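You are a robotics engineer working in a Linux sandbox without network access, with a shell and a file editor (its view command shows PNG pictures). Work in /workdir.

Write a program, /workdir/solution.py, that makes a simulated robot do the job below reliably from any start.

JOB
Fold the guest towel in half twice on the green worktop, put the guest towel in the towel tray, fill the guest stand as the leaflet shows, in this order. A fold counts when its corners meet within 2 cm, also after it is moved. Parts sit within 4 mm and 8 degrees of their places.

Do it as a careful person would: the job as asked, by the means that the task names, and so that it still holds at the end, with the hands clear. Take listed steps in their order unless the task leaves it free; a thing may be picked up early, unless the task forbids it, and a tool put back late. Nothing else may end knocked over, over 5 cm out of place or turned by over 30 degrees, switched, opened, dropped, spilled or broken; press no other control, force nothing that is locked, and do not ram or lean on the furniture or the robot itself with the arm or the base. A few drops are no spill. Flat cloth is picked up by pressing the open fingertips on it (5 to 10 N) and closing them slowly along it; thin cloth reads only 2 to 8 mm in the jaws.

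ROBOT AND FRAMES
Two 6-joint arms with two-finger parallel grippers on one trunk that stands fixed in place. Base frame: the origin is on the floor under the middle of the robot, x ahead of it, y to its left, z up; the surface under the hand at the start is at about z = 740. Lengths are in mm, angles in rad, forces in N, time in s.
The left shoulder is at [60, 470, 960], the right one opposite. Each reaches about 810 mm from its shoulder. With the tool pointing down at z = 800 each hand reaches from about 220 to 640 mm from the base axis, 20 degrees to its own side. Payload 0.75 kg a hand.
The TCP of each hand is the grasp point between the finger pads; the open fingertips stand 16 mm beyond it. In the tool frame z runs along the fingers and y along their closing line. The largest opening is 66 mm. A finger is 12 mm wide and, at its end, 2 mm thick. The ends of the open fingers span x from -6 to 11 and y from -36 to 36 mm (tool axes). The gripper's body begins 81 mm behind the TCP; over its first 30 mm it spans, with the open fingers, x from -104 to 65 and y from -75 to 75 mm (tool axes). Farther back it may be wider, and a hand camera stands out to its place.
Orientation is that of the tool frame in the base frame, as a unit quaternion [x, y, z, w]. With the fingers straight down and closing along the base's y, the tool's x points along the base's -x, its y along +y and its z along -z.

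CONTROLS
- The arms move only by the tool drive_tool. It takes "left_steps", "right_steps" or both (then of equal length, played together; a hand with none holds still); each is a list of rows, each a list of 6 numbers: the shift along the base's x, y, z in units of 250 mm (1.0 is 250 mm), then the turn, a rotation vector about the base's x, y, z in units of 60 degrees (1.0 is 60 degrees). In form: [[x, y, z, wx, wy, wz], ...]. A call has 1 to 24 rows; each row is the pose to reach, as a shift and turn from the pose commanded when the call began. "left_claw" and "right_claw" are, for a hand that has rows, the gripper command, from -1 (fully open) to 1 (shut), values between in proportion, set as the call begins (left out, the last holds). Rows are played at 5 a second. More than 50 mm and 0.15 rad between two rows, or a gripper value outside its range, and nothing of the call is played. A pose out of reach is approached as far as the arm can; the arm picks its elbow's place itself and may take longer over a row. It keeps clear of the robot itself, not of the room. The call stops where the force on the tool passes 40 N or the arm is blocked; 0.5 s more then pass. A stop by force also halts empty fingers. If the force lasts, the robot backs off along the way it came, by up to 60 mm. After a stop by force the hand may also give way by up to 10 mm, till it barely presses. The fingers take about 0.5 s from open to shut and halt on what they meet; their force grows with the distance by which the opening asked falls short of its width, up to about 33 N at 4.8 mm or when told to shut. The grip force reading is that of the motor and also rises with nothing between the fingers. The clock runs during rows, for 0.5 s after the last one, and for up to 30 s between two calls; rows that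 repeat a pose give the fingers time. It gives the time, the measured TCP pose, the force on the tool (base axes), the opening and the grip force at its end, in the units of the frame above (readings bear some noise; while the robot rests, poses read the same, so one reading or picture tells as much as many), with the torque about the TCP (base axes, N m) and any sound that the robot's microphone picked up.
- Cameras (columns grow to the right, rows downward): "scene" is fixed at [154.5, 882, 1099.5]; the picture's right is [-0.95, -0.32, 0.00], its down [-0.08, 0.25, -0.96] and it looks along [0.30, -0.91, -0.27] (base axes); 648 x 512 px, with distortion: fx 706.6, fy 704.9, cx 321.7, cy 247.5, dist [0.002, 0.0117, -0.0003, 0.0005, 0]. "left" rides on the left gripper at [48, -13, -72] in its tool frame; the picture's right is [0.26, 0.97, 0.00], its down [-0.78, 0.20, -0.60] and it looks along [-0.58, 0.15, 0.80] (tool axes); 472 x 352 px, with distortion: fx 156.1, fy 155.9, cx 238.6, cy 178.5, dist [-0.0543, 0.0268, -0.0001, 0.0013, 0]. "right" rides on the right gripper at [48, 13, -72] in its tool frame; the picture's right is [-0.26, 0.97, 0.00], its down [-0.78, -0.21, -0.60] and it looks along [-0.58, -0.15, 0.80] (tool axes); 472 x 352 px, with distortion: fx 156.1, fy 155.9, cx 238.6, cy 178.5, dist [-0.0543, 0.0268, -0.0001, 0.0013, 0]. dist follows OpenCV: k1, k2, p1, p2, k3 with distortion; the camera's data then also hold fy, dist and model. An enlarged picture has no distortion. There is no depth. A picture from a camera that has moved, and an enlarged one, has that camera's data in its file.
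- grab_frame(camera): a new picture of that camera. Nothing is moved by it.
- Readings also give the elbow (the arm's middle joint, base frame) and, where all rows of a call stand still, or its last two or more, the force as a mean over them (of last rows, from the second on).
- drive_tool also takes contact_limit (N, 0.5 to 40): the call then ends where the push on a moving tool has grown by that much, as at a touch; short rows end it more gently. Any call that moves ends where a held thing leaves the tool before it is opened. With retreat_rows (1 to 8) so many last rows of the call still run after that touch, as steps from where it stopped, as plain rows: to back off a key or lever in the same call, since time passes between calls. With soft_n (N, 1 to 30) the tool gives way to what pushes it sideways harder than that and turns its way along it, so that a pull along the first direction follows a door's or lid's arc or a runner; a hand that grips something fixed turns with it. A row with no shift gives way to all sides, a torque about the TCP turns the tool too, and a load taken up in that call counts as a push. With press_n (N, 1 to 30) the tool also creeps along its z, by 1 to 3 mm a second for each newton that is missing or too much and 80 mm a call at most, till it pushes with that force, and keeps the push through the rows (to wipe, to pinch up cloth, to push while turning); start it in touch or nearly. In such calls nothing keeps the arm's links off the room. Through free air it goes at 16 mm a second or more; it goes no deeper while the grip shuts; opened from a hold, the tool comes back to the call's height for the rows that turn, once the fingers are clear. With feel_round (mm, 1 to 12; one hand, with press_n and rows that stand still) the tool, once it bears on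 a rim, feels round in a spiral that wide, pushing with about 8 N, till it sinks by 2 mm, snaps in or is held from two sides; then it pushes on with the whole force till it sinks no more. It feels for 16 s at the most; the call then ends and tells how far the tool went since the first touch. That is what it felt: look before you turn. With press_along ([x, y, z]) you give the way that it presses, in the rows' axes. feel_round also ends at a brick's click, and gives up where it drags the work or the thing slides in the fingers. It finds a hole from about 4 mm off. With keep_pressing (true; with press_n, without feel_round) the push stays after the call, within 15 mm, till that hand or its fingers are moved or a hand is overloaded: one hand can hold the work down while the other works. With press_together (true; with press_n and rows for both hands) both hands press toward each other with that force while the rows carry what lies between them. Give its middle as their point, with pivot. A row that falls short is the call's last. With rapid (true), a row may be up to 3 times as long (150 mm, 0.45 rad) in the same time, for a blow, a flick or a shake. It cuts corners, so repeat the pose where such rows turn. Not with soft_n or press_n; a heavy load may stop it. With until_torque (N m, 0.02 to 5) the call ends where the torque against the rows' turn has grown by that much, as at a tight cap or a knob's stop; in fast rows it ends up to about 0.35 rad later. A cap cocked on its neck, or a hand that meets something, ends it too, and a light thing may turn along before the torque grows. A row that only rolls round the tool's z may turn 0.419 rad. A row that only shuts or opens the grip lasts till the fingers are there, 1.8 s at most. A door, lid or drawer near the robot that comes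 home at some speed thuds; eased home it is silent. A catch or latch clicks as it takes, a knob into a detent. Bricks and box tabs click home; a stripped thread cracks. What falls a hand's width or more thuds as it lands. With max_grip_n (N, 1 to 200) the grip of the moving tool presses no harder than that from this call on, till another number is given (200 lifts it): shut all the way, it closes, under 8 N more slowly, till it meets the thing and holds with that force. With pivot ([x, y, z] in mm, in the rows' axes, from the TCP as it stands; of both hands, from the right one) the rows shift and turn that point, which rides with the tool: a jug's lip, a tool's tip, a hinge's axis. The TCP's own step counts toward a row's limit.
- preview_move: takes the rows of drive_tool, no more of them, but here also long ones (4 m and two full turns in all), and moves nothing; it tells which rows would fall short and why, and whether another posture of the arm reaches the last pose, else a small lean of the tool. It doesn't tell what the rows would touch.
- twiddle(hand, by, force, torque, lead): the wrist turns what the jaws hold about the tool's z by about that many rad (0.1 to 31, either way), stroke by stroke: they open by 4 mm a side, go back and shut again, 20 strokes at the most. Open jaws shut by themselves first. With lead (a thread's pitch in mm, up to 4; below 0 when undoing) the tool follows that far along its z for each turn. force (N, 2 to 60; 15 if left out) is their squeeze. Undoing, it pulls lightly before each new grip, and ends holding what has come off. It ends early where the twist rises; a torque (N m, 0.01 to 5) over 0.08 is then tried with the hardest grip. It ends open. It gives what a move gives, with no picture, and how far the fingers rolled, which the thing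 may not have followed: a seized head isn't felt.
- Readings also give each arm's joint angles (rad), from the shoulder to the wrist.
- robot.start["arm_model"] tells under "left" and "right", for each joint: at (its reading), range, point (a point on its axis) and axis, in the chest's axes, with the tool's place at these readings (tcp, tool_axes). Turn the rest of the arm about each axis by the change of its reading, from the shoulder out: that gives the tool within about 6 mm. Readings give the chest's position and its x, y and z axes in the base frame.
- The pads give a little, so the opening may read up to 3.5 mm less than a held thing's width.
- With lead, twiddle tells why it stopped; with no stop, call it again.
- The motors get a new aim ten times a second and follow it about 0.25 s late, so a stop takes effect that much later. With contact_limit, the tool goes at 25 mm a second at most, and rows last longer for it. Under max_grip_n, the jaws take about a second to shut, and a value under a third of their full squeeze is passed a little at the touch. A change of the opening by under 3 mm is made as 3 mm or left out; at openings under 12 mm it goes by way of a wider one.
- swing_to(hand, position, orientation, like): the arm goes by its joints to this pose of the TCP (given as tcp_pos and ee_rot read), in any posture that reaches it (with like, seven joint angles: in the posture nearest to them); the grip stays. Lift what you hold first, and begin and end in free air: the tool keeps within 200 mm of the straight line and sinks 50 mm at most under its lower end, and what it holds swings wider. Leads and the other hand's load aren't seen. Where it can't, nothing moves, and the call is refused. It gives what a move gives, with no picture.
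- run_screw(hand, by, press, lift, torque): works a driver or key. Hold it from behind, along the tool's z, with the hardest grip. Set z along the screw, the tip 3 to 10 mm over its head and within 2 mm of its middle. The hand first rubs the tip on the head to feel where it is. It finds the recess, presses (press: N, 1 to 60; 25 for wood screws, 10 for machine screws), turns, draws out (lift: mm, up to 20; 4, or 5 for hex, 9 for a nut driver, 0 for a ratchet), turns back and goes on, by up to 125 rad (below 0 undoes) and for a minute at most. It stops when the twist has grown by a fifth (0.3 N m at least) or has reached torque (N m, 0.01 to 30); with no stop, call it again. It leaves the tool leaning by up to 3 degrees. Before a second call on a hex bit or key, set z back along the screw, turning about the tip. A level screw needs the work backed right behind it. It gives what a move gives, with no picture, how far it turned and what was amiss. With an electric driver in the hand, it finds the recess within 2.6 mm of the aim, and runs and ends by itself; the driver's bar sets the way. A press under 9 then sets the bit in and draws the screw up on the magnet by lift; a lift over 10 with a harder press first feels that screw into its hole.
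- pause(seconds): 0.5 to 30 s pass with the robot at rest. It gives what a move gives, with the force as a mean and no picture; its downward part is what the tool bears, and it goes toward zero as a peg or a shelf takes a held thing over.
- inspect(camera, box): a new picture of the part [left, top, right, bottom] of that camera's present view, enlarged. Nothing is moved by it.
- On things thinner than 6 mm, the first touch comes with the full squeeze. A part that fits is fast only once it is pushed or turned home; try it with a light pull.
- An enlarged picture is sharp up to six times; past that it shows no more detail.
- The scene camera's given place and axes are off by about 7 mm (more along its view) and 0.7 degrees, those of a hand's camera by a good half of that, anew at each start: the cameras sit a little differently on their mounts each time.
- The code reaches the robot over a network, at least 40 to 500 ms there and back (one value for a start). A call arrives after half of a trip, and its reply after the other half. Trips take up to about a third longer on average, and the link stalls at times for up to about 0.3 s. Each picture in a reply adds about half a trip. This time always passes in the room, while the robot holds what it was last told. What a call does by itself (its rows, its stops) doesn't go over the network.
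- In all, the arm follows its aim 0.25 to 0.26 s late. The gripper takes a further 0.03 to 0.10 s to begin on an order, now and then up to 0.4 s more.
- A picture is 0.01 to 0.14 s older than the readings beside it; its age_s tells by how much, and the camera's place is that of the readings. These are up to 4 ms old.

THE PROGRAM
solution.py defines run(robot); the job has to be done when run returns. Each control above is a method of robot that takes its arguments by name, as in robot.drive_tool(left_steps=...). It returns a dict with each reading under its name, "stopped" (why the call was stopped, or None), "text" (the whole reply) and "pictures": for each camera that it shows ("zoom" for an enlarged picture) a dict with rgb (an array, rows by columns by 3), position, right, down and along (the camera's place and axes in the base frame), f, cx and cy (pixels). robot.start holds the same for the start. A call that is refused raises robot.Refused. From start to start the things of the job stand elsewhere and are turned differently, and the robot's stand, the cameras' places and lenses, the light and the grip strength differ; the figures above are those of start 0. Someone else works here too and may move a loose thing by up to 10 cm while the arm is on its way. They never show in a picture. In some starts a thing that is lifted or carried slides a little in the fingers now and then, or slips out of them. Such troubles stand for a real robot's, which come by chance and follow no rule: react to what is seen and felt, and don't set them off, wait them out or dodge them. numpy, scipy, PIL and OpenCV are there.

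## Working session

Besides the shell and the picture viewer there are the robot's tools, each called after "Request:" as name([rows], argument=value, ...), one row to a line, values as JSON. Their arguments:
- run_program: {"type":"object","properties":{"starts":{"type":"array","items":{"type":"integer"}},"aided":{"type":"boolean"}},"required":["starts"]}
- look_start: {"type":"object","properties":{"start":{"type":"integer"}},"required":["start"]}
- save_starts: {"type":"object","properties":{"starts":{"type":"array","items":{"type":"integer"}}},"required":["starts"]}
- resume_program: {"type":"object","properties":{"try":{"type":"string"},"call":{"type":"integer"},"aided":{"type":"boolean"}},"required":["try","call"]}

Start 0 reads:
clock: 0.0
left_tcp_pos: [342.8, 89.5, 990.8]
left_ee_rot: [0.0, 1.0, 0.006, -0.004]
left_contact_force: [-0.2, 0.6, -0.1]
left_wrist_torque: [-0.01, 0.01, 0.0]
left_gripper_width: 66.0
left_gripper_force: 0.0
left_joint angles: [0.932, 0.424, 0.0, 1.208, 0.0, 1.525, 0.93]
left_elbow: [165.9, 327.0, 1208.9]
right_tcp_pos: [315.9, -160.6, 1058.3]
right_ee_rot: [0.0, 1.0, -0.004, -0.003]
right_contact_force: [-0.4, 0.1, -0.7]
right_wrist_torque: [-0.04, 0.0, -0.01]
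right_gripper_width: 66.0
right_gripper_force: 0.1
right_joint angles: [0.88, 0.152, 0.0, 1.386, 0.002, 1.616, 0.878]
right_elbow: [125.9, -390.2, 1248.0]
chest position: [0.2, -0.1, 959.9]
chest axes: [[1.0, 0.0, 0.0], [0.0, 1.0, 0.0], [0.0, 0.0, 1.0]]
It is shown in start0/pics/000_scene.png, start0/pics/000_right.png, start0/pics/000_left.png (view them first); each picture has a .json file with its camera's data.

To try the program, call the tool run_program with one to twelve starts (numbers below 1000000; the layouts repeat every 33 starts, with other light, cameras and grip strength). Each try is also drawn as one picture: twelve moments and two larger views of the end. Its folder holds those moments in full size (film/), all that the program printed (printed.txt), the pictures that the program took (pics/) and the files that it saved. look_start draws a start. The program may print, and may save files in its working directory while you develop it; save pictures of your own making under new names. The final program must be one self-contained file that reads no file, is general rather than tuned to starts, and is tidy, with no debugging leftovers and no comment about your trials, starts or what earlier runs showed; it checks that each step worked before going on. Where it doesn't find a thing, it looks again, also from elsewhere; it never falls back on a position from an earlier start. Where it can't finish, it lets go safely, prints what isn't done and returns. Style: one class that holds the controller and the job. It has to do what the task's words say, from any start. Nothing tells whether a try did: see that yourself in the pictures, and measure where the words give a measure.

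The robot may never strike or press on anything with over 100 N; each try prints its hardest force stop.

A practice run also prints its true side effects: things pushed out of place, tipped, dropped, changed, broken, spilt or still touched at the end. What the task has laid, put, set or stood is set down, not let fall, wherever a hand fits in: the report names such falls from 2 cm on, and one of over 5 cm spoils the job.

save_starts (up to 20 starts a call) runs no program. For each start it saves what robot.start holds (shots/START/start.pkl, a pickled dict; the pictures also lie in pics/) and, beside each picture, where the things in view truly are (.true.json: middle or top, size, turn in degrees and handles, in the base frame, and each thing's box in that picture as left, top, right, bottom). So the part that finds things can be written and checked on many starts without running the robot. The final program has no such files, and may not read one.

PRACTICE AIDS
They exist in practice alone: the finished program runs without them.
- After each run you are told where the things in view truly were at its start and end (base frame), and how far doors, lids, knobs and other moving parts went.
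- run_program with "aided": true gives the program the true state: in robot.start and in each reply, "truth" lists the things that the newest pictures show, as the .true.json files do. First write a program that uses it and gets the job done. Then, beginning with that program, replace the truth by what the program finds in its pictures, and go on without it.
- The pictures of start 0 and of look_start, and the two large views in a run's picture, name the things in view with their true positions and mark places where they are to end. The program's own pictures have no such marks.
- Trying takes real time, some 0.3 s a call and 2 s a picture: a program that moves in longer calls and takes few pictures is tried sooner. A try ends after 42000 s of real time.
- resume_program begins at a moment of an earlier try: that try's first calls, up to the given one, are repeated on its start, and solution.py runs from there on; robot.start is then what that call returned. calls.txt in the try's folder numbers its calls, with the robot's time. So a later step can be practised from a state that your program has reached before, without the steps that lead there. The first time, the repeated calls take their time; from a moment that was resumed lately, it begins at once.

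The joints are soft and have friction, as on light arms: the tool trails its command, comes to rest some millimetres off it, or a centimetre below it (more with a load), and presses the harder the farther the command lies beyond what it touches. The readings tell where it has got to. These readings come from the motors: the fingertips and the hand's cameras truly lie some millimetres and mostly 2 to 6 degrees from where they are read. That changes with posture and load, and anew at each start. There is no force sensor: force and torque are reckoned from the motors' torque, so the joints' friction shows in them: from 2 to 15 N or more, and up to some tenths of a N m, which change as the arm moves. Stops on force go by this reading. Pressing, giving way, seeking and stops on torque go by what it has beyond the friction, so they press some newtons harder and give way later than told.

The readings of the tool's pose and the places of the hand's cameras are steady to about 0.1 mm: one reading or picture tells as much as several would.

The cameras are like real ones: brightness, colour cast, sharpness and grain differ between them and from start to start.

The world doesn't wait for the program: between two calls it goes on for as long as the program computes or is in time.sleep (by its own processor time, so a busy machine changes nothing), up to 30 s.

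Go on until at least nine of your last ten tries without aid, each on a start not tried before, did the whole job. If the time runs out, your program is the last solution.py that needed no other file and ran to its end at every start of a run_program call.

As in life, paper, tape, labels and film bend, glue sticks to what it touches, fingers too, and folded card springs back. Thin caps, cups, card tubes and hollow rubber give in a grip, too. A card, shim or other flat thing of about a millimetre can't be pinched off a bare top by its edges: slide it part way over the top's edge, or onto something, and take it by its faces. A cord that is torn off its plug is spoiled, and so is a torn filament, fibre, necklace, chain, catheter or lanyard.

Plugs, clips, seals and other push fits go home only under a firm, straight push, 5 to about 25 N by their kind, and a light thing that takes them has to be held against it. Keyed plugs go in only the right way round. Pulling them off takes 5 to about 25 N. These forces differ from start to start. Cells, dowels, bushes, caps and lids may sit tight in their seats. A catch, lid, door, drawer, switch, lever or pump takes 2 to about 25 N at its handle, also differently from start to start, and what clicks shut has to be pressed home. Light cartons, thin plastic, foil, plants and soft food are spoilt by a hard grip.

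```bash
cd /workdir; ls -laR . | head -50; cat start0/pics/*.json; nproc; free -g; python3 -c "import cv2, scipy, numpy; print(cv2.__version__, scipy.__version__, numpy.__version__)"
```

```text
.:
total 16
drwxr-xr-x  4 agent agent 4096 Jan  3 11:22 .
drwxr-xr-x 22 root  root  4096 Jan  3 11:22 ..
drwxr-xr-x  2 agent agent 4096 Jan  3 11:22 pics
drwxr-xr-x  3 agent agent 4096 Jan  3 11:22 start0

./pics:
total 8
drwxr-xr-x 2 agent agent 4096 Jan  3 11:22 .
drwxr-xr-x 4 agent agent 4096 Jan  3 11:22 ..

./start0:
total 12
drwxr-xr-x 3 agent agent 4096 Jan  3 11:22 .
drwxr-xr-x 4 agent agent 4096 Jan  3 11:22 ..
drwxr-xr-x 2 agent agent 4096 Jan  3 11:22 pics

./start0/pics:
total 892
drwxr-xr-x 2 agent agent   4096 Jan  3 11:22 .
drwxr-xr-x 3 agent agent   4096 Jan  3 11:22 ..
-rw-r--r-- 1 agent agent    273 Jan  1  1970 000_left.json
-rw-r--r-- 1 agent agent 214712 Jan  1  1970 000_left.png
-rw-r--r-- 1 agent agent    278 Jan  1  1970 000_right.json
-rw-r--r-- 1 agent agent 230640 Jan  1  1970 000_right.png
-rw-r--r-- 1 agent agent    271 Jan  1  1970 000_scene.json
-rw-r--r-- 1 agent agent 441789 Jan  1  1970 000_scene.png
{"position": [295.2, 75.8, 1064.2], "right": [-0.2551, 0.9668, 0.0153], "down": [0.7809, 0.1967, 0.593], "along": [0.5702, 0.1632, -0.8051], "f": 156.1, "cx": 238.6, "cy": 178.5, "fy": 155.9, "dist": [-0.0543, 0.0268, -0.0001, 0.0013, 0], "model": "radial", "age_s": 0.044}{"position": [267.4, -147.5, 1131.8], "right": [0.2559, 0.9666, -0.0093], "down": [0.7804, -0.2009, 0.5922], "along": [0.5706, -0.1587, -0.8058], "f": 156.1, "cx": 238.6, "cy": 178.5, "fy": 155.9, "dist": [-0.0543, 0.0268, -0.0001, 0.0013, 0], "model": "radial", "age_s": 0.024}{"position": [154.5, 882.0, 1099.5], "right": [-0.9491, -0.315, 0.0], "down": [-0.084, 0.2532, -0.9638], "along":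 [0.3036, -0.9147, -0.2667], "f": 706.6, "cx": 321.7, "cy": 247.5, "fy": 704.9, "dist": [0.002, 0.0117, -0.0003, 0.0005, 0], "model": "radial", "age_s": 0.03}2
               total        used        free      shared  buff/cache   available
Mem:               3           0           3           0           0           3
Swap:              0           0           0
4.12.0 1.16.1 2.3.5
```

View /workdir/start0/pics/000_scene.png

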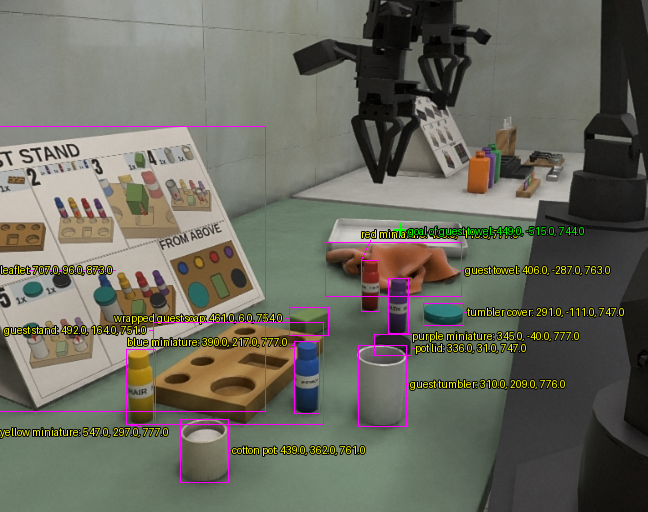

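View /workdir/start0/pics/000_left.png

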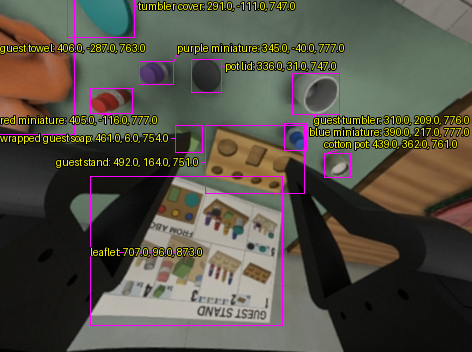

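View /workdir/start0/pics/000_right.png

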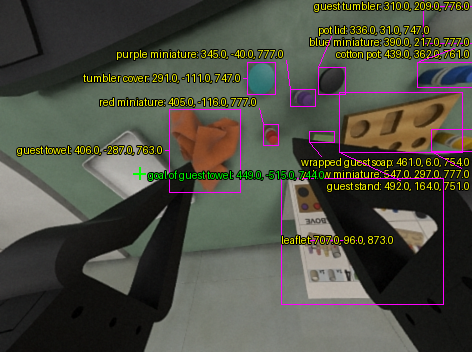

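Request:
save_starts(starts=[0,1,2,3,4,5,6,7,8,9,10,11,12,13,14,15,16,17,18,19])

```text
shots/0: start.pkl, pics/000_scene.true.json, pics/000_right.true.json, pics/000_left.true.json
shots/1: start.pkl, pics/000_scene.true.json, pics/000_right.true.json, pics/000_left.true.json
shots/2: start.pkl, pics/000_scene.true.json, pics/000_right.true.json, pics/000_left.true.json
shots/3: start.pkl, pics/000_scene.true.json, pics/000_right.true.json, pics/000_left.true.json
shots/4: start.pkl, pics/000_scene.true.json, pics/000_right.true.json, pics/000_left.true.json
shots/5: start.pkl, pics/000_scene.true.json, pics/000_right.true.json, pics/000_left.true.json
shots/6: start.pkl, pics/000_scene.true.json, pics/000_right.true.json, pics/000_left.true.json
shots/7: start.pkl, pics/000_scene.true.json, pics/000_right.true.json, pics/000_left.true.json
shots/8: start.pkl, pics/000_scene.true.json, pics/000_right.true.json, pics/000_left.true.json
shots/9: start.pkl, pics/000_scene.true.json, pics/000_right.true.json, pics/000_left.true.json
shots/10: start.pkl, pics/000_scene.true.json, pics/000_right.true.json, pics/000_left.true.json
shots/11: start.pkl, pics/000_scene.true.json, pics/000_right.true.json, pics/000_left.true.json
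shots/12: start.pkl, pics/000_scene.true.json, pics/000_right.true.json, pics/000_left.true.json
shots/13: start.pkl, pics/000_scene.true.json, pics/000_right.true.json, pics/000_left.true.json
shots/14: start.pkl, pics/000_scene.true.json, pics/000_right.true.json, pics/000_left.true.json
shots/15: start.pkl, pics/000_scene.true.json, pics/000_right.true.json, pics/000_left.true.json
shots/16: start.pkl, pics/000_scene.true.json, pics/000_right.true.json, pics/000_left.true.json
shots/17: start.pkl, pics/000_scene.true.json, pics/000_right.true.json, pics/000_left.true.json
shots/18: start.pkl, pics/000_scene.true.json, pics/000_right.true.json, pics/000_left.true.json
shots/19: start.pkl, pics/000_scene.true.json, pics/000_right.true.json, pics/000_left.true.json
```

```bash
cd /workdir; ls -R shots/0; cat shots/0/pics/000_scene.true.json; python3 -c "
import pickle
d=pickle.load(open('shots/0/start.pkl','rb'))
for k,v in d.items():
    if k=='pictures':
        for c,p in v.items(): print(c,{a:(b if a!='rgb' else b.shape) for a,b in p.items()})
    else: print(k,':',v)
"
```

```text
shots/0:
pics
start.pkl

shots/0/pics:
000_left.json
000_left.png
000_left.true.json
000_right.json
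000_right.png
000_right.true.json
000_scene.json
000_scene.png
000_scene.true.json
{"time_s": 0.0, "things": [{"name": "guest towel", "centre": [406.0, -287.0, 763.0], "corners": [[295.0, -329.0, 743.0], [534.0, -352.0, 743.0], [540.0, -322.0, 758.0], [363.0, -184.0, 745.0]], "top_z": 800.0, "own_corners": [[317.0, -277.0, 743.0], [398.0, -348.0, 743.0], [534.0, -352.0, 743.0], [334.0, -262.0, 794.0]], "lies_open": 0.23, "box": [325, 242, 461, 296]}, {"name": "green worktop", "top": [523.0, -185.0, 740.0], "size": [1320.0, 730.0], "yaw": -95.0}, {"name": "towel tray", "top": [449.0, -515.0, 744.0], "size": [202.0, 262.0], "yaw": -78.0}, {"name": "cotton pot", "centre": [439.0, 362.0, 761.0], "size": [42.0, 42.0, 42.0], "yaw": 60.0, "tilt": 0, "foot_top_z": [740.0, 782.0], "box": [180, 419, 228, 482]}, {"name": "guest tumbler", "centre": [310.0, 209.0, 776.0], "size": [51.0, 51.0, 72.0], "yaw": -147.0, "tilt": 0, "foot_top_z": [740.0, 812.0], "box": [358, 345, 406, 426]}, {"name": "wrapped guest soap", "centre": [461.0, 6.0, 754.0], "size": [32.0, 52.0, 28.0], "yaw": -21.0, "tilt": 0, "foot_top_z": [740.0, 768.0], "box": [289, 307, 328, 335]}, {"name": "blue miniature", "centre": [390.0, 217.0, 777.0], "size": [26.0, 26.0, 75.0], "yaw": 98.0, "tilt": 0, "foot_top_z": [740.0, 815.0], "box": [294, 341, 319, 413]}, {"name": "yellow miniature", "centre": [547.0, 297.0, 777.0], "size": [26.0, 26.0, 75.0], "yaw": 77.0, "tilt": 0, "foot_top_z": [740.0, 815.0], "box": [126, 349, 155, 424]}, {"name": "red miniature", "centre": [405.0, -116.0, 777.0], "size": [26.0, 26.0, 75.0], "yaw": 121.0, "tilt": 0, "foot_top_z": [740.0, 815.0], "box": [361, 260, 379, 311]}, {"name": "purple miniature", "centre": [345.0, -40.0, 777.0], "size": [26.0, 26.0, 75.0], "yaw": -80.0, "tilt": 0, "foot_top_z":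 [740.0, 815.0], "box": [388, 278, 408, 333]}, {"name": "pot lid", "centre": [336.0, 31.0, 747.0], "size": [49.0, 49.0, 14.0], "yaw": -104.0, "tilt": 0, "foot_top_z": [740.0, 754.0], "box": [374, 334, 411, 355]}, {"name": "tumbler cover", "centre": [291.0, -111.0, 747.0], "size": [58.0, 58.0, 14.0], "yaw": -107.0, "tilt": 0, "foot_top_z": [740.0, 754.0], "box": [423, 303, 463, 325]}, {"name": "guest stand", "centre": [492.0, 164.0, 751.0], "size": [208.0, 126.0, 22.0], "yaw": -95.0, "tilt": 0, "foot_top_z": [740.0, 762.0], "box": [153, 322, 323, 424]}, {"name": "leaflet", "centre": [707.0, 96.0, 873.0], "size": [420.0, 193.0, 265.0], "yaw": -103.0, "tilt": 0, "foot_top_z": [740.0, 1005.0], "box": [-16, 126, 265, 411]}]}stopped : None
text : clock: 0.0
left_tcp_pos: [342.8, 89.5, 990.8]
left_ee_rot: [0.0, 1.0, 0.006, -0.004]
left_contact_force: [-0.2, 0.6, -0.1]
left_wrist_torque: [-0.01, 0.01, 0.0]
left_gripper_width: 66.0
left_gripper_force: 0.0
left_joint angles: [0.932, 0.424, 0.0, 1.208, 0.0, 1.525, 0.93]
left_elbow: [165.9, 327.0, 1208.9]
right_tcp_pos: [315.9, -160.6, 1058.3]
right_ee_rot: [0.0, 1.0, -0.004, -0.003]
right_contact_force: [-0.4, 0.1, -0.7]
right_wrist_torque: [-0.04, 0.0, -0.01]
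right_gripper_width: 66.0
right_gripper_force: 0.1
right_joint angles: [0.88, 0.152, 0.0, 1.386, 0.002, 1.616, 0.878]
right_elbow: [125.9, -390.2, 1248.0]
chest position: [0.2, -0.1, 959.9]
chest axes: [[1.0, 0.0, 0.0], [0.0, 1.0, 0.0], [0.0, 0.0, 1.0]]
clock : 0.0
left_tcp_pos : [342.8, 89.5, 990.8]
left_ee_rot : [0.0, 1.0, 0.006, -0.004]
left_contact_force : [-0.2, 0.6, -0.1]
left_wrist_torque : [-0.01, 0.01, 0.0]
left_gripper_width : 66.0
left_gripper_force : 0.0
left_joint angles : [0.932, 0.424, 0.0, 1.208, 0.0, 1.525, 0.93]
left_elbow : [165.9, 327.0, 1208.9]
right_tcp_pos : [315.9, -160.6, 1058.3]
right_ee_rot : [0.0, 1.0, -0.004, -0.003]
right_contact_force : [-0.4, 0.1, -0.7]
right_wrist_torque : [-0.04, 0.0, -0.01]
right_gripper_width : 66.0
right_gripper_force : 0.1
right_joint angles : [0.88, 0.152, 0.0, 1.386, 0.002, 1.616, 0.878]
right_elbow : [125.9, -390.2, 1248.0]
chest position : [0.2, -0.1, 959.9]
chest axes : [[1.0, 0.0, 0.0], [0.0, 1.0, 0.0], [0.0, 0.0, 1.0]]
scene {'position': array([ 154.5,  882. , 1099.5]), 'right': array([-0.9491, -0.315 ,  0.    ]), 'down': array([-0.084 ,  0.2532, -0.9638]), 'along': array([ 0.3036, -0.9147, -0.2667]), 'f': 706.6, 'cx': 321.7, 'cy': 247.5, 'fy': 704.9, 'dist': array([ 0.002 ,  0.0117, -0.0003,  0.0005,  0.    ]), 'model': 'radial', 'age_s': 0.03, 'rgb': (512, 648, 3)}
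right {'position': array([ 267.4, -147.5, 1131.8]), 'right': array([ 0.2559,  0.9666, -0.0093]), 'down': array([ 0.7804, -0.2009,  0.5922]), 'along': array([ 0.5706, -0.1587, -0.8058]), 'f': 156.1, 'cx': 238.6, 'cy': 178.5, 'fy': 155.9, 'dist': array([-0.0543,  0.0268, -0.0001,  0.0013,  0.    ]), 'model': 'radial', 'age_s': 0.024, 'rgb': (352, 472, 3)}
left {'position': array([ 295.2,   75.8, 1064.2]), 'right': array([-0.2551,  0.9668,  0.0153]), 'down': array([0.7809, 0.1967, 0.593 ]), 'along': array([ 0.5702,  0.1632, -0.8051]), 'f': 156.1, 'cx': 238.6, 'cy': 178.5, 'fy': 155.9, 'dist': array([-0.0543,  0.0268, -0.0001,  0.0013,  0.    ]), 'model': 'radial', 'age_s': 0.044, 'rgb': (352, 472, 3)}
arm_model : {'left': {'at': [0.93201, 0.42446, 0.0, 1.20759, -0.00035, 1.52524, 0.93044], 'range': [[-3.05433, 3.05433], [-1.81514, 1.22173], [0.0, 0.0], [0.03491, 3.10669], [-3.05433, 3.05433], [-1.8326, 2.19911], [-3.05433, 3.05433]], 'point': [[60.0, 470.0, -48.1], [60.0, 470.0, 0.0], [60.0, 470.0, 0.0], [166.0, 327.2, 248.8], [285.0, 167.0, 236.6], [344.5, 86.8, 230.5], [343.6, 88.2, 125.7]], 'axis': [[0.0, 0.0, -1.0], [0.8029, 0.5962, 0.0], [0.0, 0.0, 0.0], [0.8029, 0.5962, 0.0], [-0.5951, 0.8013, 0.0612], [0.8029, 0.5962, 0.0003], [0.0092, -0.0128, 0.9999]], 'slides': [False, False, False, False, False, False, False], 'tcp': [342.8, 89.4, 30.8], 'tool_axes': [[-1.0, 0.0008, 0.0084], [0.0009, 0.9999, 0.0128], [-0.0084, 0.0128, -0.9999]]}, 'right': {'at': [0.8793, 0.15149, 0.0, 1.38509, 0.00122, 1.61687, 0.87825], 'range': [[-3.05433, 3.05433], [-1.81514, 1.22173], [0.0, 0.0], [0.03491, 3.10669], [-3.05433, 3.05433], [-1.8326, 2.19911], [-3.05433, 3.05433]], 'point': [[60.0, -470.0, -48.0], [60.0, -470.0, 0.0], [60.0, -470.0, 0.0], [126.4, -389.8, 287.6], [253.9, -235.8, 294.4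], [317.6, -158.8, 297.9], [316.7, -159.7, 193.1]], 'axis': [[0.0, 0.0, 1.0], [-0.7703, 0.6377, 0.0], [0.0, 0.0, 0.0], [-0.7703, 0.6377, 0.0], [0.6373, 0.7698, 0.0343], [-0.7703, 0.6377, 0.0012], [-0.0085, -0.0084, -0.9999]], 'slides': [False, False, False, False, False, False, False], 'tcp': [316.0, -160.5, 98.1], 'tool_axes': [[-1.0, -0.0003, 0.0077], [-0.0004, 1.0, -0.0084], [-0.0077, -0.0084, -0.9999]]}}
```

Request:
save_starts(starts=[20,21,22,23,24,25,26,27,28,29,30,31,32])

```text
shots/20: start.pkl, pics/000_scene.true.json, pics/000_right.true.json, pics/000_left.true.json
shots/21: start.pkl, pics/000_scene.true.json, pics/000_right.true.json, pics/000_left.true.json
shots/22: start.pkl, pics/000_scene.true.json, pics/000_right.true.json, pics/000_left.true.json
shots/23: start.pkl, pics/000_scene.true.json, pics/000_right.true.json, pics/000_left.true.json
shots/24: start.pkl, pics/000_scene.true.json, pics/000_right.true.json, pics/000_left.true.json
shots/25: start.pkl, pics/000_scene.true.json, pics/000_right.true.json, pics/000_left.true.json
shots/26: start.pkl, pics/000_scene.true.json, pics/000_right.true.json, pics/000_left.true.json
shots/27: start.pkl, pics/000_scene.true.json, pics/000_right.true.json, pics/000_left.true.json
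shots/28: start.pkl, pics/000_scene.true.json, pics/000_right.true.json, pics/000_left.true.json
shots/29: start.pkl, pics/000_scene.true.json, pics/000_right.true.json, pics/000_left.true.json
shots/30: start.pkl, pics/000_scene.true.json, pics/000_right.true.json, pics/000_left.true.json
shots/31: start.pkl, pics/000_scene.true.json, pics/000_right.true.json, pics/000_left.true.json
shots/32: start.pkl, pics/000_scene.true.json, pics/000_right.true.json, pics/000_left.true.json
```

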